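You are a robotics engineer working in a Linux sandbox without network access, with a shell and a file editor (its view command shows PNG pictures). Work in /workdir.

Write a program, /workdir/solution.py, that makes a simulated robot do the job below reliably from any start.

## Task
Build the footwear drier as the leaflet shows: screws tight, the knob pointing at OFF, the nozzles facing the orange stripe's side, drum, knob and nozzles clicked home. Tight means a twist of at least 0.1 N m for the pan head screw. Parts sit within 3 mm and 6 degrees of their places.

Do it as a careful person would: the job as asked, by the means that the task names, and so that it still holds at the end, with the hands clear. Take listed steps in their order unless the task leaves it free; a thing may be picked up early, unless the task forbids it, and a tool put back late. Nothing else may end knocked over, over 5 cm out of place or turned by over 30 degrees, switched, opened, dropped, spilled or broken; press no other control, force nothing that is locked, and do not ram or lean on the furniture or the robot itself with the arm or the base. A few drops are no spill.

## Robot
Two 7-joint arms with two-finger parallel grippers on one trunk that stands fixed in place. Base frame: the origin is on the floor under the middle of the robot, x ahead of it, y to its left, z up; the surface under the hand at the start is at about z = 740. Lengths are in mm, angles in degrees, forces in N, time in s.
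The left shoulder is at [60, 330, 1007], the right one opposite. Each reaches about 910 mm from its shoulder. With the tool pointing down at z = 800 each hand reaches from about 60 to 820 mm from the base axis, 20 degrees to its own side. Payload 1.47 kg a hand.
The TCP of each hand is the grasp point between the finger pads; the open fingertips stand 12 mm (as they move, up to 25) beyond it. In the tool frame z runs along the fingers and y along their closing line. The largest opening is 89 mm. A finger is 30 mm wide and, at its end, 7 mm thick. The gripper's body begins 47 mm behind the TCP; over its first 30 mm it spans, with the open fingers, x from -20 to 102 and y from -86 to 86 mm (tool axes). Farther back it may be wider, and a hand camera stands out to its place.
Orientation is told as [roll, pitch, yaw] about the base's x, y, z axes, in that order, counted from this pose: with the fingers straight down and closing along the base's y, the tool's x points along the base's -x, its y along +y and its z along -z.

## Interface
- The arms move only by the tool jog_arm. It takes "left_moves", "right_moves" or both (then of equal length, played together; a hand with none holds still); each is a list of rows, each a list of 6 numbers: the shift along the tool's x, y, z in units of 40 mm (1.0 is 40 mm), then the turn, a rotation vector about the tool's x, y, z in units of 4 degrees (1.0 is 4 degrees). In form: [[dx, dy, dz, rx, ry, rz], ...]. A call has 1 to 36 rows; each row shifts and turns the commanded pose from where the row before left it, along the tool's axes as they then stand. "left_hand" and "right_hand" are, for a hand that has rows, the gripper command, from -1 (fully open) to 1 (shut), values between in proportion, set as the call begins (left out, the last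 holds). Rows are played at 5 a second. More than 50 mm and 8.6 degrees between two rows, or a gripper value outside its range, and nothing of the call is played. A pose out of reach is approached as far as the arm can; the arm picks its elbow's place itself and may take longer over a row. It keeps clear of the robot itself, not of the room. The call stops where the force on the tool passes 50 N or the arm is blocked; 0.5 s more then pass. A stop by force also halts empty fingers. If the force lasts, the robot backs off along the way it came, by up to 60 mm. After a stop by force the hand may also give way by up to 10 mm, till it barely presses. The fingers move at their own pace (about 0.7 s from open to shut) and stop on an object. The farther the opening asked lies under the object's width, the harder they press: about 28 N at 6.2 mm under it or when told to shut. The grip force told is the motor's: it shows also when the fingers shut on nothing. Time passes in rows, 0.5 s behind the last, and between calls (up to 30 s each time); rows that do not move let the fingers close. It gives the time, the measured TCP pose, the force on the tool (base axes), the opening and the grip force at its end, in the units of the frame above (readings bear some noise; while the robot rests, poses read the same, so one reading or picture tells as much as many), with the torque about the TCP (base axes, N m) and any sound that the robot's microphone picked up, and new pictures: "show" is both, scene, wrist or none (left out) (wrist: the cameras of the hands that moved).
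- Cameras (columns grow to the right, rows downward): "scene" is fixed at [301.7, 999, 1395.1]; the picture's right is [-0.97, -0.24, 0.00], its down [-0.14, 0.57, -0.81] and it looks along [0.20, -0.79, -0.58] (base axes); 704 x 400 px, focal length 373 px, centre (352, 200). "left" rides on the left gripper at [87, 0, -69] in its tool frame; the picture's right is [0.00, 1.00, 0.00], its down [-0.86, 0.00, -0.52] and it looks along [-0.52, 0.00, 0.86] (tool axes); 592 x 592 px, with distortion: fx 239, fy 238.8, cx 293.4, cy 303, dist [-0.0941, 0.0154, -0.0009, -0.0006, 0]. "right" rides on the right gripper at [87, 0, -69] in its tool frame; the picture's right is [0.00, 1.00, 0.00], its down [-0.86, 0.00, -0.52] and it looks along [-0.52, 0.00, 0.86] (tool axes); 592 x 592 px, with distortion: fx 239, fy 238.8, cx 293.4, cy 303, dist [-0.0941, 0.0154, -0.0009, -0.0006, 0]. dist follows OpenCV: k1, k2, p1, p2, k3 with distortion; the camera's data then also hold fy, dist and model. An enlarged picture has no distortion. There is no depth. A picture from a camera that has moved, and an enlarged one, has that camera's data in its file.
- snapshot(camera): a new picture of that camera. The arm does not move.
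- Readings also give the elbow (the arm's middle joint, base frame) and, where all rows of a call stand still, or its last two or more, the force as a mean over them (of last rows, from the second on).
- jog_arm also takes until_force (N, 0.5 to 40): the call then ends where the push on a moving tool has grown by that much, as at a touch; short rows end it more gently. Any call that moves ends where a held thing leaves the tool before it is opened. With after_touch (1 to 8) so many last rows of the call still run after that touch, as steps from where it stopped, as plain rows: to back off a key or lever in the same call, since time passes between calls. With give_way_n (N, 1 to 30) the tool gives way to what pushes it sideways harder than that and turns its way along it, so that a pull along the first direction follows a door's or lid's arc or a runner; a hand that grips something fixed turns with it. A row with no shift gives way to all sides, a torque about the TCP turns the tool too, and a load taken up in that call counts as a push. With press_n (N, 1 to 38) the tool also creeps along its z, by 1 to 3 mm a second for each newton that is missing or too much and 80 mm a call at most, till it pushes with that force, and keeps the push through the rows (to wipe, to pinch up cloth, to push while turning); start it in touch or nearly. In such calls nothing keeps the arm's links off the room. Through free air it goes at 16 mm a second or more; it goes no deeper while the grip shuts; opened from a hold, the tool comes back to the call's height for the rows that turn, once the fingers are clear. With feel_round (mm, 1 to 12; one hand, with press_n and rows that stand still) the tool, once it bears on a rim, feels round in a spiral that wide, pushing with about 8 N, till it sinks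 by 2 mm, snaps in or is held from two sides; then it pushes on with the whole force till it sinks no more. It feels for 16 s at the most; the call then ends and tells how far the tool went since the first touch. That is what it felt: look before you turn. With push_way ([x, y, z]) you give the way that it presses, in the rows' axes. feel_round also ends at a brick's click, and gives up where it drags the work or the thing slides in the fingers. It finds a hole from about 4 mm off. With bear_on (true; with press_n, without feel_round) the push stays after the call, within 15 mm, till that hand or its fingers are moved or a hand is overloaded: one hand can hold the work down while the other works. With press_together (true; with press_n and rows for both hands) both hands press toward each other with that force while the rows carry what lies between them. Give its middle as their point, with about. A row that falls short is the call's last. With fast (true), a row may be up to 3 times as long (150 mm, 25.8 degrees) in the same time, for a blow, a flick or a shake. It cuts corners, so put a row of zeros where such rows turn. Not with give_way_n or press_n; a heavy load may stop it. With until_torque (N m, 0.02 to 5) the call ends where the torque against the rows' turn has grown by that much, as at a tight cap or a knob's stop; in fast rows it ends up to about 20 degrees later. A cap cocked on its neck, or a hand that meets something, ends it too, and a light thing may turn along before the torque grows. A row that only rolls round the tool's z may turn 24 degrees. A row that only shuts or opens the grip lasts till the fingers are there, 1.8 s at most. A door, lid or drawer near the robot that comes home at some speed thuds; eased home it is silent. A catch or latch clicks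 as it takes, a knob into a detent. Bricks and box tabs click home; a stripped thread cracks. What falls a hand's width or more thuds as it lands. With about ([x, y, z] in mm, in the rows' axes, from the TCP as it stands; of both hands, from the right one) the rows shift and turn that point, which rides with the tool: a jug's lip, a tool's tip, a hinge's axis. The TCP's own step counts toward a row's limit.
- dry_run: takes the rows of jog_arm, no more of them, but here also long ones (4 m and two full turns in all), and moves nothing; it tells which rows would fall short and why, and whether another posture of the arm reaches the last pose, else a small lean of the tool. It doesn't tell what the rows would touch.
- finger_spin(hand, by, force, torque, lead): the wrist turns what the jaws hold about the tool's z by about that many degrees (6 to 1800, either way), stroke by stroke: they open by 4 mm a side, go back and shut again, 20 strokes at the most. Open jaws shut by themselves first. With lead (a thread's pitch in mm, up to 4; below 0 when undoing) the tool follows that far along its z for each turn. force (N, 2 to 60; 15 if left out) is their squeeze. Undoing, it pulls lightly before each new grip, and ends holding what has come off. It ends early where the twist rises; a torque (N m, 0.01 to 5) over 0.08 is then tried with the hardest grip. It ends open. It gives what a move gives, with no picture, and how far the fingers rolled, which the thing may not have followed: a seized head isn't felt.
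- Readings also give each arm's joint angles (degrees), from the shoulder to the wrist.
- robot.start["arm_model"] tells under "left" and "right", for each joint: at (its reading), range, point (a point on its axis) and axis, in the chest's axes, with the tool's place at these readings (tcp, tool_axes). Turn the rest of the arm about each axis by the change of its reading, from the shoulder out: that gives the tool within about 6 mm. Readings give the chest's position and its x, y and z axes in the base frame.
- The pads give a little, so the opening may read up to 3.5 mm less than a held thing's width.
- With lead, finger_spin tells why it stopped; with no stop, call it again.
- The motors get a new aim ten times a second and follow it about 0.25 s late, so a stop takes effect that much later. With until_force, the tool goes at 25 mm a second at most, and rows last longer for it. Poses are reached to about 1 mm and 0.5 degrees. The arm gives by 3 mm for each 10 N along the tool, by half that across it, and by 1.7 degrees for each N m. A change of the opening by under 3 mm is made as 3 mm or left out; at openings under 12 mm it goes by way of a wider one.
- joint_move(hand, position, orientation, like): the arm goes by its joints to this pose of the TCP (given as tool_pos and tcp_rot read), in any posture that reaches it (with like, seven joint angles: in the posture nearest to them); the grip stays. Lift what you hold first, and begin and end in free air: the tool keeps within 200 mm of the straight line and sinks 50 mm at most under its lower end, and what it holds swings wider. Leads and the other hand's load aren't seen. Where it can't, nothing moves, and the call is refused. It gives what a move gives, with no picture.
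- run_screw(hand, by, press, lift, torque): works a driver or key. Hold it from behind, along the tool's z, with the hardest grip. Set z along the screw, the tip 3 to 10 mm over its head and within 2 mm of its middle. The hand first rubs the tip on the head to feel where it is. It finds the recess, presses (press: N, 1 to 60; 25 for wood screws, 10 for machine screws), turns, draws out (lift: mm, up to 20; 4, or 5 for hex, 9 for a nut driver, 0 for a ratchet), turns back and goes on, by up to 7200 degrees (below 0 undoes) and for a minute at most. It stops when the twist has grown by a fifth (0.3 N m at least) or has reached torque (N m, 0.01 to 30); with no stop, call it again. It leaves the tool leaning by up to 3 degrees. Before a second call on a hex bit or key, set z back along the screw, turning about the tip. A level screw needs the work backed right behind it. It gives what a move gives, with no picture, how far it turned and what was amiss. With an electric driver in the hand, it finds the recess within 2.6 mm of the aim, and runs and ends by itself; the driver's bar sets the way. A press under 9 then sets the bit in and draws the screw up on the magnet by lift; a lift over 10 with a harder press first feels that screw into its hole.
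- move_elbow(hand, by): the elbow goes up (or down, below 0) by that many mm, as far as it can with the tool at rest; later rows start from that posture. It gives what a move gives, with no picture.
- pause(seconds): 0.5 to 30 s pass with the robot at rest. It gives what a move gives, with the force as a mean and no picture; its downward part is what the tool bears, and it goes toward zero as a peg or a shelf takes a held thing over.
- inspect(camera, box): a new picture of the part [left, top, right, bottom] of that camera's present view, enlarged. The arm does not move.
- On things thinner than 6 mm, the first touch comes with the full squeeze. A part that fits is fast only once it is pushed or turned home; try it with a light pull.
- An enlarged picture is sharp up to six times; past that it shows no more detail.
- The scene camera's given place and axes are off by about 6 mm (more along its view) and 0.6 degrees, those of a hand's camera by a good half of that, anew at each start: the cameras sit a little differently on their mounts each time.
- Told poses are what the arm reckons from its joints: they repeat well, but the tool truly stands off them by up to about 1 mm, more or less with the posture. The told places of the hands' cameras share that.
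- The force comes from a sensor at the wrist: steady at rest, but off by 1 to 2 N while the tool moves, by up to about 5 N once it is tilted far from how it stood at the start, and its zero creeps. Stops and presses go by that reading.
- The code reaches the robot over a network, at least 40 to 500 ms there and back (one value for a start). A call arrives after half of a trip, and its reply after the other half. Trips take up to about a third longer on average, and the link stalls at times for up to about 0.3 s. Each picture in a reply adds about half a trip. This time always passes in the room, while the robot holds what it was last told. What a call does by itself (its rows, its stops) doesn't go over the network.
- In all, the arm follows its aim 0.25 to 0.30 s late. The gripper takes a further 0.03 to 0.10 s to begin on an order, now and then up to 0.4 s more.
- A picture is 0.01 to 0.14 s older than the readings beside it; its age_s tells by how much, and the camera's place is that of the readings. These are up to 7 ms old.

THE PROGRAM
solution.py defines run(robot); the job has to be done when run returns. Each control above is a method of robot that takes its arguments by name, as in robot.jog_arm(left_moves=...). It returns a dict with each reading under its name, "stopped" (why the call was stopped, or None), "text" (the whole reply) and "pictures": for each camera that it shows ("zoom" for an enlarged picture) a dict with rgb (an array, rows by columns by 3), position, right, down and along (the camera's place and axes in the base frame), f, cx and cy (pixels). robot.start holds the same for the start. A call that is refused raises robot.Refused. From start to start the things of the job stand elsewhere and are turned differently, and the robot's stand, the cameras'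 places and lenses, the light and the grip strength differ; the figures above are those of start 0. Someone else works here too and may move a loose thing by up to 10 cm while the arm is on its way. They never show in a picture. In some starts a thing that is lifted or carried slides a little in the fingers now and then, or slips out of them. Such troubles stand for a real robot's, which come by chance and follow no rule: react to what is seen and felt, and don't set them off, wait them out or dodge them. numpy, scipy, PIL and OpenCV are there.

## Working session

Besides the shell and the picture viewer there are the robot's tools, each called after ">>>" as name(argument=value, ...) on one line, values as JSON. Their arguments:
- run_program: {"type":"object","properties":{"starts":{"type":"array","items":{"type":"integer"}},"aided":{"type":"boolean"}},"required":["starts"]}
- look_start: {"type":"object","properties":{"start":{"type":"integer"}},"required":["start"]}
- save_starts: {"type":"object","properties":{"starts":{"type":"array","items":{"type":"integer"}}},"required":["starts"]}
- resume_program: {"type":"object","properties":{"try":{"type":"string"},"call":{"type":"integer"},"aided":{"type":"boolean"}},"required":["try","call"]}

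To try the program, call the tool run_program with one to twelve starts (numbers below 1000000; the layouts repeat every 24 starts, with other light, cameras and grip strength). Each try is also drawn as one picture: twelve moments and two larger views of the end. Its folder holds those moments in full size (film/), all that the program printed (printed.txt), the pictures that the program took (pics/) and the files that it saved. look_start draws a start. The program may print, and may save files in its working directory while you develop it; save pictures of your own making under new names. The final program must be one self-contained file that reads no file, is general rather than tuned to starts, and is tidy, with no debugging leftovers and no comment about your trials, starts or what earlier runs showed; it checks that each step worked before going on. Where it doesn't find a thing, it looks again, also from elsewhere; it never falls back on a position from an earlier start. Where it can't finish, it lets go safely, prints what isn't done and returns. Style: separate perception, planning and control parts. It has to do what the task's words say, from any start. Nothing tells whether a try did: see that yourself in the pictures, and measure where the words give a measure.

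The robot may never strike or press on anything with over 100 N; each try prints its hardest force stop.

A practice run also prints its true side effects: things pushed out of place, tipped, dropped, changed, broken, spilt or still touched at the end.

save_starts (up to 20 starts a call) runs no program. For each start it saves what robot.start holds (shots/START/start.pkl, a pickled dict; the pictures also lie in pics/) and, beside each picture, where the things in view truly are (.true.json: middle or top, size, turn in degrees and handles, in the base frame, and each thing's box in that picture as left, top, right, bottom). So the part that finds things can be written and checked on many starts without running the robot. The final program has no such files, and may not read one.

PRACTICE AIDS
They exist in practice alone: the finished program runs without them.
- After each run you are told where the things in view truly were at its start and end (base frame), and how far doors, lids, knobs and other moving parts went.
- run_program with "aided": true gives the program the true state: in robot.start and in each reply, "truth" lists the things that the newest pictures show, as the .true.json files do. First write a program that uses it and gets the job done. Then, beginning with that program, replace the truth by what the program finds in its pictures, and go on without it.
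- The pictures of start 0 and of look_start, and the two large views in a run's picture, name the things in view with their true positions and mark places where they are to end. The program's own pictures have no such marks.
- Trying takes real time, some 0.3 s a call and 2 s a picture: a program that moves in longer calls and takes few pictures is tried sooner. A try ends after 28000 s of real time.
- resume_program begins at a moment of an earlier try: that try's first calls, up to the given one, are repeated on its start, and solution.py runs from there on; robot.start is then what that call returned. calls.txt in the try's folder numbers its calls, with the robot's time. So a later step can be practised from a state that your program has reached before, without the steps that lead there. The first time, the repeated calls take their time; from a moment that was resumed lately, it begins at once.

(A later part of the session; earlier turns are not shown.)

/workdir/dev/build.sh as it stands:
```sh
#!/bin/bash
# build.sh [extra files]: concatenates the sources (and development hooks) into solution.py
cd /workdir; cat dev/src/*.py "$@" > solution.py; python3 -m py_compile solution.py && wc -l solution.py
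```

```bash
cd /workdir; cat dev/src/25_kinds.py dev/src/30_fit.py
```

```text
class Kind:
    """What is known of one sort of thing.

    colours   the colour labels that it mostly shows; also, those that it shows here and there
    sheen     the labels that it shows where it mirrors the table
    spins     the turns that leave it as it is
    downs     its directions that point down where it can be set on the table; odd_downs, where else it may rest
    pinches   where fingers can take it: (point between them, their closing line, width, cost)
    decks     the heights of its flat tops, on which other things may lie
    marks     points on or beside it that show other colours, and these colours
    holes     the mouths of its holes in which a screw can stand, and how deep the screw's tip may be in them
    """

    def __init__(self, name, shape, colours, spins=(np.eye(4),), downs=(-Z,), odd_downs=(), pinches=(), decks=(),
                 marks=None, also="", sheen="", holes=()):
        self.name, self.shape = name, shape
        self.colours, self.also, self.sheen = colours.split(), also.split(), sheen.split()
        self.spins, self.pinches, self.decks, self.marks, self.holes = np.array(spins), pinches, decks, marks, holes
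        self.heart, self.height = shape.skin.mean(0), shape.corners[:, 2].max()
        self.stands = [self._rests(down) for down in downs]
        self.rests = np.vstack(self.stands + [self._rests(down) for down in odd_downs])

    def _rests(self, down):
        """The poses in which it rests with that direction down and its heart over the origin, at every heading."""
        rest = swing(down, -Z)
        rest = shift(*-carry(rest, self.heart)[:2], -carry(rest, self.shape.corners)[:, 2].min()) @ rest
        alike = sum(np.allclose(spin[:3, :3] @ down, down) for spin in self.spins)
        return np.array([turn(Z, yaw) @ rest for yaw in np.arange(0, 360 / alike - 1, 15)])

    def levelled(self, pose):
        """The pose turned about the heart, as little as can be, so that the thing would rest on level ground."""
        ups = (self.rests[:, None, 2:3, :3] @ self.spins[:, :3, :3]).reshape(-1, 3) @ pose[:3, :3].T
        return about(carry(pose, self.heart), swing(ups[ups[:, 2].argmax()], Z)) @ pose

    def is_at_rest(self, pose, degrees=8):
        return gap(pose, self.levelled(pose))[1] < degrees

    def turned_like(self, pose, other):
        """Of the poses that look the same as the given one, the one that is turned most like the other."""
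        poses = pose @ self.spins
        pose = poses[np.argmax((poses[:, :3, :3] * other[:3, :3]).sum((1, 2)))]
        return pose @ turn(Z, twist_of(inv(pose) @ other)[5]) if len(self.spins) >= len(ROUND) else pose


def spins_of(count):
    return [turn(Z, 360 * k / count) for k in range(count)]


def across(width, *heights, line=Y, cost=0.0):
    return [((0, 0, height), line, width, cost) for height in heights]


def pipe_kind(name, length, colours, sheen=""):
    spins = [spin @ about((0, 0, length / 2), turn(X, flip)) for flip in (0, 180) for spin in ROUND]
    return Kind(name, pipe_shape(length), colours, spins, odd_downs=[X], also="dark", sheen=sheen,
                pinches=across(26, length - 20) + across(26, length - 8, length - 45, cost=0.4))


ROUND = spins_of(24)
CASE = Kind("case", case_shape(), "dark grey", decks=[FLOOR], also="pale", pinches=[
    *(((x, y, 48), Y, 4, 0) for x in (-60, 0, 60) for y in (-83, 83)),
    *(((x, y, 48), X, 4, 0) for x in (-108, 108) for y in (-40, 40))])
PLATE = Kind("plate", plate_shape(), "pale grey", decks=[6], also="dark red",
             holes=[((*at, 6), (10, 13, 16)) for at in SCREW_HOLES],
             pinches=[((0, 45, 11), Y, 38, 0)] + [((x, y, 20), unit((x, y, 0)), 37, 3.0) for x, y in SOCKETS])
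MOTOR = Kind("motor", Shape([peg(18, 0, 21, bevel=1), peg(2, 21, 31)], spacing=1.5), "pale grey dark shade", ROUND, (-Z, X),
             pinches=across(36, 15))
DRUM = Kind("drum", drum_shape(), "yellow", ROUND, (-Z, X, Z), pinches=across(52, 9))
HEATER = Kind("heater", heater_shape(), "red grey dark pale shade", spins_of(2), (-Z, X, Y),
              pinches=across(50, 28) + across(22, 28, line=X, cost=0.3), marks=(box((-7, 7), (-22, 22), (5, 20, 35)), "red"))
FILTER = Kind("filter", Shape([block(70, 8, 0, 41, bevel=1)], spacing=1.5), "green pale grey", spins_of(2), (-Z, Y),
              pinches=across(70, 29, line=X) + across(8, 31, cost=0.3) + [((0, y, 29), X, 70, 0.5) for y in (-2, 2)],
              marks=(box((-33, 0, 33), (0,), (3, 20, 39)), "green"))
TIMER = Kind("timer", Shape([block(40, 40, 0, 33.5, bevel=0.8), peg(3, 33.5, 63)], spacing=1.5), "blue", spins_of(4),
             (-Z, X), pinches=across(40, 23))
POD = Kind("pod", Shape([peg(15, 0, 24, bevel=2)], spacing=1.5), "purple", ROUND, (-Z, X), [Z],
           across(30, 17) + across(30, 7, cost=0.5))
KNOB = Kind("knob", knob_shape(), "dark grey", downs=(-Z, X, -X), odd_downs=(Z, Y, -Y),
            pinches=[((0, 0, 8), bearing(angle), 31.8, 0) for angle in range(0, 180, 15)],
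            marks=(box((0,), (3, 5, 7, 9, 11), (17,)), "pale grey"))
SCREW_DOWN = unit((1, 0, -0.19))                # a screw lies on the rims of its head and of its tip
SCREW = Kind("screw", screw_shape(), "grey dark pale shade", ROUND, [SCREW_DOWN], (-Z, Z), across(11, 18) + [
    ((-0.8, 0, 11), turn(SCREW_DOWN, skew)[:3, 1], width, 3.0)
    for skew, width in ((30, 16), (60, 20), (90, 20), (120, 20), (150, 16))])
PIPES = LONG_PIPE, SHORT_PIPE = pipe_kind("long pipe", 160, "dark", "shade"), pipe_kind("short pipe", 100, "pale grey")
NOZZLE = Kind("nozzle", nozzle_shape(), "orange wood", downs=(-Z, bearing(-4.6), bearing(184.6)),
              odd_downs=((0, 0.05, 1), Y, (0, -0.73, -0.68), (0, -0.98, 0.19)),
              pinches=across(33, 16, 26, line=X) + [((0, -10, 21.5), Y, 53, 0.5), ((0, 0, 7), Y, 33, 1.5),
                                                    ((0, -24, 32.7), X, 26.5, 1.5), ((0, 0, 23), Z, 46, 2.0)])
DRIVER = Kind("screwdriver", driver_shape(), "yellow dark", ROUND, [X], [-Z], across(32, 180))
JIG = Kind("jig", jig_shape(), "wood orange", decks=[11.5, 19.7], also="pale red yellow",
           holes=[((*at, 19.7), (8.2,)) for at in JIG_HOLES])
RACK = Kind("rack", Shape([block(250, 60, 0, 10)] + [peg(9, 10, 32, (x, 0), 2) for x in (-96, -32, 32, 96)]),
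            "wood orange", spins_of(2), decks=[10])
EASEL = Kind("leaflet", easel_shape(), "pale grey", also="dark table blue purple red green yellow wood orange",
             marks=(np.vstack([box((-10, -30), np.linspace(-200, 200, 9), (0,)),
                               box((0, 10, 20), (-240, -224, 224, 240), (0,))]), "table shade"))
EASEL.rests = np.array([turn(Z, yaw) @ EASEL.rests[0] for yaw in range(-40, 41, 8)])      # it faces the robot

LEANING = (*PIPES, DRIVER)                      # these have play in their seats
INVENTORY = [EASEL, CASE, PLATE, RACK, JIG, DRIVER, *[LONG_PIPE] * 2, *[SHORT_PIPE] * 2, *[NOZZLE] * 4, *[HEATER] * 2,
             FILTER, TIMER, DRUM, POD, MOTOR, KNOB, *[SCREW] * 2]


class Thing(Body):
    """A thing of the job. One that is built in, or held, rides on its base."""

    def __init__(self, kind):
        self.kind, self.shape = kind, kind.shape
        self.base, self.local, self.found = None, None, False
        self.fast = False                       # whether it has been clicked or screwed home

    @property
    def pose(self):
        return self.local if self.base is None else self.base.pose @ self.local

    @pose.setter
    def pose(self, pose):
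        self.local = pose if self.base is None else inv(self.base.pose) @ pose

    @property
    def heart(self):
        return carry(self.pose, self.kind.heart)

    def ride_on(self, base):
        pose = self.pose
        self.base = base
        self.pose = pose

    def corners(self):
        return carry(self.pose, self.shape.corners)

    def rides_on(self, other):
        return self is other or (isinstance(self.base, Thing) and self.base.rides_on(other))
# ======================================================================================================
# PERCEPTION
# ======================================================================================================

class View:
    """A picture with its camera's pose, and the bodies (the hand) that screen parts of it.

    A whole picture gets a colour label for each pixel; an enlarged one has a subject, the point that it is to show.
    """

    def __init__(self, picture, pose, screens=(), subject=None):
        self.rgb = np.ascontiguousarray(picture["rgb"], np.uint8)
        self.pose, self.screens, self.subject = pose, list(screens), subject
        self.focal = float(picture["f"]), float(picture.get("fy", picture["f"]))
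        self.middle = float(picture["cx"]), float(picture["cy"])
        self.lens = [float(term) for term in picture.get("dist", ())]
        self.size = self.rgb.shape[1::-1]
        self.labels = None

    @property
    def eye(self):
        return self.pose[:3, 3]

    @property
    def scale(self):
        """The pixels to a mm at the subject."""
        return self.focal[0] / norm(self.subject - self.eye)

    def depth(self, points):
        return (points - self.eye) @ self.pose[:3, 2]

    def _image_of(self, points, precision):
        """Columns, rows and depths of points."""
        back = inv(self.pose).astype(precision)
        x, y, depth = back[:3, :3] @ points.reshape(-1, 3).astype(precision, copy=False).T + back[:3, 3:]
        scale = 1 / np.maximum(depth, 1e-3)
        x, y = np.clip(x * scale, -4, 4), np.clip(y * scale, -4, 4)
        if any(self.lens):
            k1, k2, p1, p2, k3 = self.lens
            r2 = x * x + y * y
            radial = 1 + r2 * (k1 + r2 * (k2 + r2 * k3)) + 2 * p2 * x + 2 * p1 * y
            x, y = x * radial + p2 * r2, y * radial + p1 * r2
        return x * self.focal[0] + self.middle[0], y * self.focal[1] + self.middle[1], depth

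    def _within(self, columns, rows, depths, border):
        return ((columns > border) & (columns < self.size[0] - 1 - border) & (depths > 20)
                & (rows > border) & (rows < self.size[1] - 1 - border))

    def project(self, points):
        return np.stack(self._image_of(points, float)[:2], -1).reshape(points.shape[:-1] + (2,))

    def frames(self, points, border=3):
        return self._within(*self._image_of(points, np.float32), border).reshape(points.shape[:-1])

    def _values(self, image, columns, rows, depths):
        inside = self._within(columns, rows, depths, 0)
        index = ((rows + 0.5).astype(np.int32) * self.size[0] + (columns + 0.5).astype(np.int32)) * inside
        values = image.reshape((-1,) + image.shape[2:])[index]
        values[~inside] = 0
        return values

    def sample(self, image, points):
        """The image's values where the points show; zero outside the picture."""
        return self._values(image, *self._image_of(points, np.float32)).reshape(points.shape[:-1] + image.shape[2:])

    def sample_along(self, field, points, ends):
        """The same for a complex image, each value turned back by twice the angle of the line from its point to its end."""
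        start, end = self._image_of(points, np.float32), self._image_of(ends, np.float32)
        across, down = end[0] - start[0], end[1] - start[1]
        values = self._values(field, *start) * (across - 1j * down) ** 2 / (across * across + down * down + 1e-6)
        return values.reshape(points.shape[:-1])

    def sees(self, points, bodies=()):
        """Which points lie in the picture and are hidden neither by the bodies nor by the hands."""
        seen = self.frames(points)
        for body in (*self.screens, *bodies):
            if seen.any():
                seen[seen] = ~body.hides(self.eye, points[seen])
        return seen


class EdgeProbe:
    """The picture's contrast across each visible edge point of a body, within reach (mm) of that point."""

    SAMPLES = 20
    MOST_POINTS = 900

    def __init__(self, body, view, others, reach):
        points, directions = body.shape.outline(carry(inv(body.pose), view.eye))
        seen = np.flatnonzero(view.frames(carry(body.pose, points)))
        seen = seen[::1 + len(seen) // (2 * self.MOST_POINTS)]
        seen = seen[view.sees(carry(body.pose, points[seen]), [body, *others])]
        world, ways = carry(body.pose, points[seen]), directions[seen] @ body.pose[:3, :3].T
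        scale = view.focal[0] / np.maximum(view.depth(world), 1)
        along = view.project(world + 0.1 * ways) - view.project(world)
        usable = norm(along, axis=1) > 0.03 * scale
        self.view, self.points, self.scale = view, points[seen][usable], scale[usable]
        self.pixels, along = view.project(world[usable]), unit(along[usable])
        self.across = along[:, ::-1] * (1, -1)
        self.step = np.maximum(0.7, reach * self.scale / self.SAMPLES)
        self.contrast = self._contrast(along) if len(self.points) else np.zeros((0, 2 * self.SAMPLES + 1))
        c = self.contrast
        self.peaks = np.zeros_like(c)
        self.peaks[:, 1:-1] = ((c[:, 1:-1] > c[:, :-2]) & (c[:, 1:-1] >= c[:, 2:])) * c[:, 1:-1] ** 2 / (
            c[:, 1:-1] ** 2 + 6.0 ** 2)
        ticks = np.arange(-self.SAMPLES, self.SAMPLES + 1.0) + np.zeros_like(c)
        ticks[:, 1:-1] += np.clip((c[:, :-2] - c[:, 2:]) / np.minimum(
            2 * (c[:, :-2] - 2 * c[:, 1:-1] + c[:, 2:]), -1e-6), -0.5, 0.5)
        self.places = ticks * (self.step / self.scale)[:, None]

    def _contrast(self, along):
        ticks = np.arange(-self.SAMPLES - 1, self.SAMPLES + 2)
        line = self.pixels[:, None] + (self.step[:, None] * ticks)[..., None] * self.across[:, None]
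        low, high = np.maximum(line.min((0, 1)) - 5, 0).astype(int), (line.max((0, 1)) + 6).astype(int)
        image = self.view.rgb[low[1]:high[1], low[0]:high[0]].astype(np.float32)
        image = cv2.GaussianBlur(image, (0, 0), max(0.6, 0.5 * np.median(self.step)))
        colours = 0
        for side in (-1.5, 0, 1.5):
            at = (line + side * along[:, None] - low).astype(np.float32)
            colours = colours + cv2.remap(image, at[..., 0], at[..., 1], cv2.INTER_LINEAR,
                                          borderMode=cv2.BORDER_REPLICATE) / 3
        return norm(colours[:, 2:] - colours[:, :-2], axis=2) / np.sqrt(np.maximum(self.step, 1))[:, None]

    def offsets(self, pose):
        """How far (mm) each point has moved across its edge when the body stands at this pose."""
        moved = self.view.project(carry(pose, self.points)) - self.pixels
        return (moved * self.across).sum(1) / self.scale

    def slopes(self, pose, pivot):
        """The change of the offsets with a twist of the body about the pivot."""
        world = carry(pose, self.points)
        here = self.view.project(world)
        slope = np.stack([((self.view.project(world + 0.1 * axis) - here) * self.across).sum(1)
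                          for axis in np.eye(3)], 1) * 10 / self.scale[:, None]
        return np.c_[slope, np.radians(np.cross(world - pivot, slope))]

    def match(self, pose, width):
        """For each point the distance to the likeliest edge, and the trust in that edge."""
        misses = self.places - self.offsets(pose)[:, None]
        width = np.maximum(width, 0.9 / self.scale)[:, None]
        trust = self.peaks * np.exp(-0.5 * (misses / width) ** 2)
        best = np.arange(len(trust)), trust.argmax(1)
        return misses[best], trust[best]

    def scores(self, offsets, width):
        """For rows of offsets: how well the moved points lie on edges, summed over the points."""
        spread = np.maximum(width * self.scale / self.step, 1.0)[:, None]
        near = self.peaks.copy()
        for ticks in range(1, 7):
            fade = np.exp(-0.5 * (ticks / spread) ** 2)
            near[:, ticks:] = np.maximum(near[:, ticks:], self.peaks[:, :-ticks] * fade)
            near[:, :-ticks] = np.maximum(near[:, :-ticks], self.peaks[:, ticks:] * fade)
        ticks = np.clip(np.rint(offsets * self.scale / self.step) + self.SAMPLES, 0, 2 * self.SAMPLES).astype(int)
        return near[np.arange(len(near)), ticks].sum(1)


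GUESSES = np.vstack([np.zeros(6), np.random.default_rng(0).normal(size=(1500, 6))])


def probe_all(body, riders, pose, views, others, reach):
    """Probes of a body at a new pose, and of the riders that go along with it; their points count in its frame."""
    parts, probes = [Body(part.shape, pose @ inv(body.pose) @ part.pose) for part in (body, *riders)], []
    for part, view in itertools.product(parts, views):
        probe = EdgeProbe(part, view, [other for other in (*parts, *others) if other is not part], reach)
        if len(probe.points):
            probe.points = carry(inv(pose) @ part.pose, probe.points)
            probes.append(probe)
    return probes


def fit(body, views, leeway, others=(), axes=np.eye(3), pivot=None, blur=0.3, riders=(), fewest=12):
    """Moves the body so that its edges, and those of its riders, lie on the edges in the pictures.

    The leeway tells how far it may be off in shift and turn, along the given axes through the pivot; the blur,
    how truly the shape is drawn (mm). Returns the new pose and its support: the share of the edge points that
    the pictures bear out, or zero if too few are in view.
    """
    pivot = body.centre if pivot is None else pivot
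    leeway = np.asarray(leeway, float)
    basis = np.kron(np.eye(2), axes) * leeway
    stray = max(*leeway[:3], np.radians(leeway[3:].max()) * body.shape.radius)
    state, pose = np.zeros(6), body.pose
    for reach, widths in ((max(2.5 * stray, 2.0), np.geomspace(max(stray / 3, 0.6), 0.6, 3)), (2.0, (0.5, 0.4, 0.3))):
        probes = probe_all(body, riders, pose, views, others, reach)
        count = sum(len(probe.points) for probe in probes)
        if count < fewest:
            return body.pose, 0.0
        slopes = [probe.slopes(pose, pivot + basis[:3] @ state) @ basis for probe in probes]
        if pose is body.pose:
            scores = sum(probe.scores(GUESSES @ slope.T, widths[0]) for probe, slope in zip(probes, slopes))
            state = GUESSES[np.argmax(scores / count - 0.004 * (GUESSES ** 2).sum(1))].copy()
        slopes = np.vstack(slopes)
        for width in np.repeat(widths, 3):
            pose = about(pivot, pose_of(basis @ state)) @ body.pose
            misses, trust = np.hstack([probe.match(pose, width) for probe in probes])
            weighted = slopes.T * trust * min(1.0, 25 / count) / blur ** 2
            state += np.linalg.solve(weighted @ slopes + np.eye(6), weighted @ misses - state)
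        pose = about(pivot, pose_of(basis @ state)) @ body.pose
    return pose, float(np.hstack([probe.match(pose, body.shape.tolerance)[1] for probe in probes]).mean())


def fit_mount(views, mount, opening):
    """Corrects a camera's place on the hand, and its views, by where they show the wide open fingers."""
    in_hand = [copy.copy(view) for view in views]
    for view in in_hand:
        view.pose, view.screens = mount, []
    outline, starts = finger_outline(opening), box((-7, 0, 7), (-5, 0, 5), (-12, -6, 0, 6, 12))
    fingers = max((fit(Body(outline, shift(*start)), in_hand, (3, 3, 3, 0.01, 0.01, 0.01), blur=0.15) for start in starts),
                  key=lambda result: result[1])[0]
    for view in views:
        view.pose = view.pose @ inv(mount) @ inv(fingers) @ mount
    return inv(fingers) @ mount


def fit_tilt(bodies, views, pivot):
    """The turn of a camera, about a point in its own frame, that makes its views of standing bodies agree."""
    leeway = np.r_[np.tile((6, 6, 1.0, 1e-3, 1e-3, 2), len(bodies)), 0.4, 0.4, 0.4]
    state, cameras = np.zeros(len(leeway)), [view.pose for view in views]
    poses = [body.pose for body in bodies]
    for reach, widths in ((6.0, (2.5, 1.5, 1.0)), (3.0, (1.0, 0.7, 0.5))):
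        probes = [(index, EdgeProbe(Body(body.shape, poses[index]), view, (), reach))
                  for index, body in enumerate(bodies) for view in views]
        slopes = np.vstack([np.c_[np.kron(np.eye(len(bodies))[index], probe.slopes(poses[index], bodies[index].centre)),
                                  -probe.slopes(poses[index], carry(probe.view.pose, pivot))[:, 3:]
                                  @ probe.view.pose[:3, :3]] for index, probe in probes]) * leeway
        for width in np.repeat(widths, 3):
            misses, trust = np.hstack([probe.match(poses[index], width) for index, probe in probes])
            weighted = slopes.T * trust * 200 / max(len(trust), 200) / 0.4 ** 2
            state += np.linalg.solve(weighted @ slopes + np.eye(len(state)), weighted @ misses - state)
            twists = (state * leeway)[:-3].reshape(-1, 6)
            poses = [about(body.centre, pose_of(twist)) @ body.pose for body, twist in zip(bodies, twists)]
            tilt = about(pivot, pose_of(np.r_[0, 0, 0, (state * leeway)[-3:]]))
            for view, camera in zip(views, cameras):
                view.pose = camera @ tilt
    return tilt
```

```bash
cd /workdir; cat dev/src/40_world.py
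```

```text
def upright(pose):
    """The pose set level on the table."""
    return shift(*pose[:2, 3], TABLE) @ turn(Z, heading(pose[:3, 0]))


def away_from(places):
    """The region that leaves out these places."""
    return lambda points: np.all([norm((points - place)[:, :2], axis=1) > 15 for place in places], axis=0)


def askew(kind, home, like):
    """Poses in which a part may be lodged in its seat, tilted and standing high. One with a front keeps its heading."""
    home = home @ turn(Z, twist_of(inv(home) @ like)[5] * (kind in (KNOB, NOZZLE)))
    for way, tilt in itertools.product(range(0, 360, 90 if len(kind.spins) < len(ROUND) else 45), (1, 2)):
        tilted = turn(bearing(way), tilt * min(8, 300 / kind.shape.radius))
        yield home @ shift(z=-carry(tilted, kind.shape.corners)[:, 2].min()) @ tilted


def dots_on_top(pod, views, others):
    """The scent pod's pose, turned end for end if a close view shows its ring of six dots at the other end."""
    verdicts = []
    for view, (height, side) in itertools.product(views, ((POD.height, 1), (0, -1))):
        rings = carry(pod.pose, lathe(*((radius, height) for radius in (7.5, 8.3, 9)), sides=48))
        sharpness = view.focal[0] / norm(view.eye - pod.heart) * side * unit(view.eye - rings[0]) @ pod.pose[:3, 2]
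        if sharpness > 1.2 and view.sees(rings, others).mean() > 0.9:
            light = np.log(view.sample(view.rgb, rings).mean(1) + 8).reshape(3, -1)
            dotted = np.abs(np.fft.rfft(light)[:, 6]).max() / 48
            verdicts.append((sharpness, side * ((dotted > 0.12) * 1 - (dotted < 0.06))))
    return pod.pose @ about(POD.shape.centre, turn(X, 180 * (max(verdicts, default=(0, 0))[1] < 0)))


class World:
    """What is known of the table top and of the things on it."""

    SURE, LEAST = 0.62, 0.48                    # merits: beyond doubt from afar, and the least to be believed close by
    FAINT = 0.38                                # with less support than this, a base is no longer in its place

    def __init__(self):
        self.things = [Thing(kind) for kind in INVENTORY]
        self.seats, self.edges = [], None

    def all_of(self, kind):
        return [thing for thing in self.things if thing.kind is kind]

    def one(self, kind):
        return self.all_of(kind)[0]

    def besides(self, *left_out):
        """The things that have been found, without the given ones and what rides on these."""
        return [thing for thing in self.things
                if thing.found and not any(thing.rides_on(other) for other in left_out)]

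    def loose(self):
        """The parts that the robot may pick up."""
        return [thing for thing in self.besides()
                if thing.base is None and thing.kind.pinches and thing.kind not in (CASE, DRIVER)]

    def movable(self):
        """The things that stand free on the table, and are large enough to be missed from afar."""
        return [thing for thing in self.besides() if thing.base is None and thing.kind not in (CASE, EASEL, RACK, SCREW)]

    def strays(self):
        """The loose parts that lie in or on the case."""
        back = inv(self.one(CASE).pose)
        return [thing for thing in self.loose() if (np.abs(carry(back, thing.skin())[:, :2]) < (108, 83)).all(1).any()]

    def missing(self):
        """The things that the job needs and whose places are not known."""
        return [thing for thing in self.things if not thing.found and thing.kind not in (EASEL, RACK)]

    def safe_floor(self):
        """The height that no missing thing can top, if it stands on the table."""
        return TABLE + max((thing.kind.height for thing in self.missing()), default=0)

    def is_covered(self, thing):
        top = carry(thing.pose, thing.kind.height * Z)
        return any(other.hides(top + 400 * Z, top[None] - Z, 0)[0] for other in self.besides() if other is not thing)

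    def lose(self, thing):
        """Notes that a thing has fallen, and is to be sought under where it was."""
        for rider in self.things:
            if rider.base is thing:
                self.lose(rider)
        thing.ride_on(None)
        thing.found = False
        thing.pose = shift(z=-Relief(self.besides(thing)).room(thing.skin()[None], Relief.CLOSE)[0][0]) @ thing.pose

    def inset(self, points):
        """How far points lie within the edge of the table."""
        return -(points[..., :2] @ self.edges[:, :2].T + self.edges[:, 2]).max(-1)

    def over_table(self, points):
        return self.inset(points) > 0

    def outline_table(self, views):
        self.edges = ConvexHull(table_outline(views)).equations

    def blank_room(self, view):
        """Marks what the view shows beyond the table."""
        points = box(np.arange(250, 1300, 10), np.arange(-700, 1150, 10), (TABLE,))
        view.labels[covered(view, points[self.over_table(points)]) == 0] = COLOURS.index("beyond")

    def open_ground(self, points):
        """Which points lie over the table and not behind the leaflet."""
        open_ = self.inset(points) > 5
        if self.one(EASEL).found:
            local = carry(inv(self.one(EASEL).pose), points)
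            open_ &= (local[:, 0] < 0) | (np.abs(local[:, 1]) > 215)
        return open_

    def search(self, thing, views, region=lambda points: True):
        return Search(thing.kind, views, self.besides(thing)).best(lambda points: self.open_ground(points) & region(points))

    def discover(self, views, kinds):
        """Takes in the missing things of these kinds that the views show beyond doubt. Screws are too small for that."""
        for thing in self.things:
            if not thing.found and thing.kind in kinds and thing.kind is not SCREW:
                if thing.kind is DRIVER and self.one(JIG).found:
                    thing.pose, merit = Search(DRIVER, views, self.besides()).refine(self.one(JIG).pose @ HOLSTERED, 2.0)
                    thing.found = merit > self.LEAST
                if not thing.found:
                    pose, merit = self.search(thing, views)
                    if merit > (self.SURE if thing.kind.pinches else self.LEAST):
                        thing.pose, thing.found = pose, True

    def locate(self, thing, views):
        """Fits a loose thing anew in close views, and searches round about if it is not where it was thought to be."""
        if thing.kind is CASE and self.one(PLATE).base is thing:
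            return self._locate_closed(thing, self.one(PLATE), views)
        pose, merit = self._sought(thing, views, self.besides(thing))
        confirmed = thing.found and thing.kind is not SCREW and max(gap(pose, thing.pose)) < 3
        thing.found = merit > (self.FAINT if confirmed else self.LEAST)
        if thing.found:
            self._settle(thing, pose, views)
        return merit

    def _settle(self, thing, pose, views):
        thing.pose = pose
        if thing.kind is POD:
            thing.pose = dots_on_top(thing, views, self.besides(thing))

    def _sought(self, thing, views, known):
        """The best pose for a thing and its merit. The searches grow wider for as long as that merit leaves doubt."""
        kind, former = thing.kind, thing.pose
        if kind is SCREW:
            return self._sought_screw(thing, views, known)
        riders = [Body(other.shape, inv(former) @ other.pose) for other in self.besides()
                  if other is not thing and other.rides_on(thing)]
        search = Search(kind, views, known, riders)

        def within(radius):
            return lambda points: (norm((points - thing.heart)[:, :2], axis=1) < radius) & self.over_table(points)

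        def best_of(poses):
            return max((search.refine(guess, 2.0) for guess in poses), key=lambda result: result[1], default=(former, 0))

        homes = [seat.home @ shift(z=seat.loose) for seat in self.seats if seat.kind is kind and seat.is_open]
        seated = (home @ turn(Z, yaw) for home in homes for yaw in range(0, 360 if len(kind.spins) == 1 else 1, 15))

        def lodged():
            near = [home for home in homes if norm(carry(home, kind.heart) - carry(pose, kind.heart)) < 25]
            return best_of(guess for home in near for guess in askew(kind, kind.turned_like(home, pose), pose))

        searches = [(1 if kind.shape.radius < 25 else 0.7, lambda: search.best(within(15))),
                    (0.66, lambda: best_of(seated)), (0.62, lambda: search.best(within(150))), (0.75, lodged)]
        if kind in (CASE, PLATE, JIG):
            searches.insert(0, (0.6, lambda: best_of(chase(kind.shape, search.mapped, former, kind is PLATE))))
        if kind not in (CASE, JIG):
            searches.append((0.62, lambda: FallenSearch(kind, views, known).best(within(150))))
        pose, merit = search.refine(former, 2.0)
        for enough, wider in searches:
            if merit < enough:
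                other, better = wider()
                other = kind.turned_like(other, former)
                if better > merit + (0.02 if gap(other, pose)[0] < 15 and gap(other, pose)[1] < 30 else 0.06):
                    pose, merit = other, better
        return pose, merit

    def _sought_screw(self, screw, views, known):
        search = ScrewSearch(views, known)
        if not search.views:
            return screw.pose, 0.0
        pose, merit = search.refine(screw.pose, 1.5) if screw.found else (screw.pose, 0.0)
        other, better = search.best(self.over_table)
        return (other, better) if better > merit + 0.03 else (pose, merit)

    def screw_places(self, screw, view, around):
        """The places near a point that are worth an enlarged view: specks of a screw's colours, and flat tops."""
        def near(points):
            return (norm((points - around)[:, :2], axis=1) < 130) & self.over_table(points) & view.frames(points, 10)

        known = self.besides(screw)
        places = [carry(pose, SCREW.heart) for pose in Search(SCREW, [view], known).guesses(near)[0][:10]]
        for thing in known:
            if thing.kind.holes:
                on_top = np.isin(thing.shape.skin[:, 2].round(1), thing.kind.decks)
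                points = carry(thing.pose, thing.shape.skin[on_top][:200])
                places += list(points[near(points) & view.sees(points, known)])
        return places

    def screw_haunts(self):
        """Spots on the things on which a screw is hard to see from afar."""
        spots = ((JIG, (-20, 0, 20)), (PLATE, (-55, 0, 10)), (PLATE, (55, 0, 10)))
        return [carry(self.one(kind).pose, np.array(spot)) for kind, spot in spots if self.one(kind).found]

    def _locate_closed(self, case, plate, views):
        """Finds the plate, and then whether the case has gone along with it or has stayed behind."""
        pose, merit = self._sought(plate, views, self.besides(case))
        if merit > self.LEAST:
            under = pose @ inv(plate.local)
            others = [*self.besides(case), Body(PLATE.shape, pose)]
            followed, stayed = (fit(Body(CASE.shape, upright(guess)), views, (2, 2, 0.5, 0.02, 0.02, 1), others)
                                for guess in (under, case.pose))
            if gap(followed[0], under)[0] < 6 and gap(followed[0], under)[1] < 3 and followed[1] > stayed[1] - 0.1:
                case.pose = followed[0]
            else:
                case.pose, plate.base, plate.pose = stayed[0], None, pose
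        return merit

    def refit(self, thing, views):
        """Fits a thing anew, and first all that it stands on. Returns False if one of them is not in its place."""
        riders = [other for other in self.besides() if other.base is thing and other.kind not in LEANING]
        others = [other for other in self.besides() if other is not thing and other not in riders]
        if thing.base is None:
            thing.pose = upright(thing.pose)
            close, far = (fit(thing, views, (slip, slip, 0.5, 0.02, 0.02, slip / 2), others, riders=riders, fewest=150)
                          for slip in (0.8, 2))
            pose, support = far if far[1] > close[1] + 0.05 else close
        elif self.refit(thing.base, views):
            lean = 1.0 if thing.kind is DRIVER else 0.3 if thing.kind in PIPES else 0.02
            spin = 1.0 if len(thing.kind.spins) == 1 else 0.02
            pose, support = fit(thing, views, (0.4, 0.4, 0.3, lean, lean, spin), others, pivot=thing.pose[:3, 3],
                                riders=riders, fewest=40)
        else:
            return False
        if support > self.FAINT:
            thing.pose = pose
        return not 0 < support <= self.FAINT

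    def refit_held(self, thing, views):
        """Fits a thing in the hand, where it may have slid down or swung. Returns whether it was seen."""
        hand, others = thing.base, self.besides(thing)
        line, skin = hand.pose[:3, 1], carry(thing.local, thing.shape.skin)
        pinched = skin[np.argsort(np.maximum(np.abs(skin[:, 0]) - 15, np.abs(skin[:, 2] - 6) - 19).clip(0)
                                  - 0.1 * np.abs(skin[:, 1]))[:10]]
        pivot = carry(hand.pose, pinched.mean(0) * (1, 0, 1))
        fewest = max(12, sum(len(probe.points) for probe in probe_all(thing, (), thing.pose, views, others, 2)) // 2)

        def fitted(motion, way, leeway):
            side = unit(np.cross(line, way))
            body = Body(thing.shape, motion @ thing.pose)
            return fit(body, views, leeway, others, np.c_[side, line, np.cross(side, line)], pivot, fewest=fewest)

        pose, support = fitted(np.eye(4), thing.heart - views[0].eye, (1, 0.4, 0.2, 1, 1, 1))
        step = min(10, np.degrees(8 / thing.shape.radius))
        swings = [shift(z=-slide) @ about(pivot, turn(line, angle))
                  for slide in np.arange(0, max(11, thing.kind.height / 6), 10) for angle in np.arange(-70, 71, step)]
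        for enough, motions, leeway in ((1, [np.eye(4)], (1.5, 0.4, 5, 1, 6, 1)),
                                        (0.58, swings, (2.5, 0.4, 4, 1, step / 2, 1))):
            if support < enough:
                other, better = max((fitted(motion, -Z, leeway) for motion in motions), key=lambda result: result[1])
                if better > support + (0.13 if thing.kind is SCREW and enough < 1 else 0.06):
                    pose, support = other, better
        if support > self.LEAST:
            self._settle(thing, pose, views)
        return support > self.LEAST

    def measure(self, thing, views, doubting=False):
        """Fits a part in its seat, and returns whether it was seen. If doubting, it tries where else it may be lodged."""
        if not self.refit(thing.base, views):
            return False
        spin, others = 3.0 if len(thing.kind.spins) == 1 else 0.02, self.besides(thing)
        pose, support = fit(thing, views, (0.5, 0.5, 2.5, 1.5, 1.5, spin), others, pivot=thing.pose[:3, 3])
        doubting &= support < 0.72 and not thing.fast
        if doubting and thing.kind is SCREW:
            other, better = self._sought_screw(thing, views, others)
            pose, support = (other, better) if better else (pose, support)
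        elif doubting:
            other, better = max((fit(Body(thing.shape, guess), views, (1.5, 1.5, 2, 3, 3, spin), others)
                                 for guess in askew(thing.kind, thing.pose, thing.pose)), key=lambda result: result[1])
            if better > support + 0.08:
                pose, support = other, better
        if support > self.LEAST:
            self._settle(thing, pose, views)
        return support > self.LEAST

    def notice_gone(self, view):
        """Gives up the things in whose places the view shows the bare table."""
        for thing in self.movable():
            skin = thing.skin()[:60]
            if view.frames(skin, 40).all() and norm(thing.heart - view.eye) < 450:
                thing.found = is_one_of(view.sample(view.labels, skin), ["table"]).mean() < 0.6

    def review(self, views):
        """Gives up the things that views of the whole table do not show in their places."""
        for thing in self.movable():
            pose, merit = Search(thing.kind, views, self.besides(thing)).refine(thing.pose, 2.0)
            thing.found = merit > self.LEAST and gap(pose, thing.pose)[0] < 6
```

```bash
cd /workdir; rm -f dev/stop.txt; dev/build.sh; grep -c "development hook" solution.py; cp solution.py /tmp/sol_046.py; rm -rf dev/src_046; cp -r dev/src dev/src_046; awk 'length>125' solution.py | wc -l; python3 -m pyflakes solution.py 2>&1 | head
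```

```text
3106 solution.py
0
0
python3.13: No module named pyflakes
```

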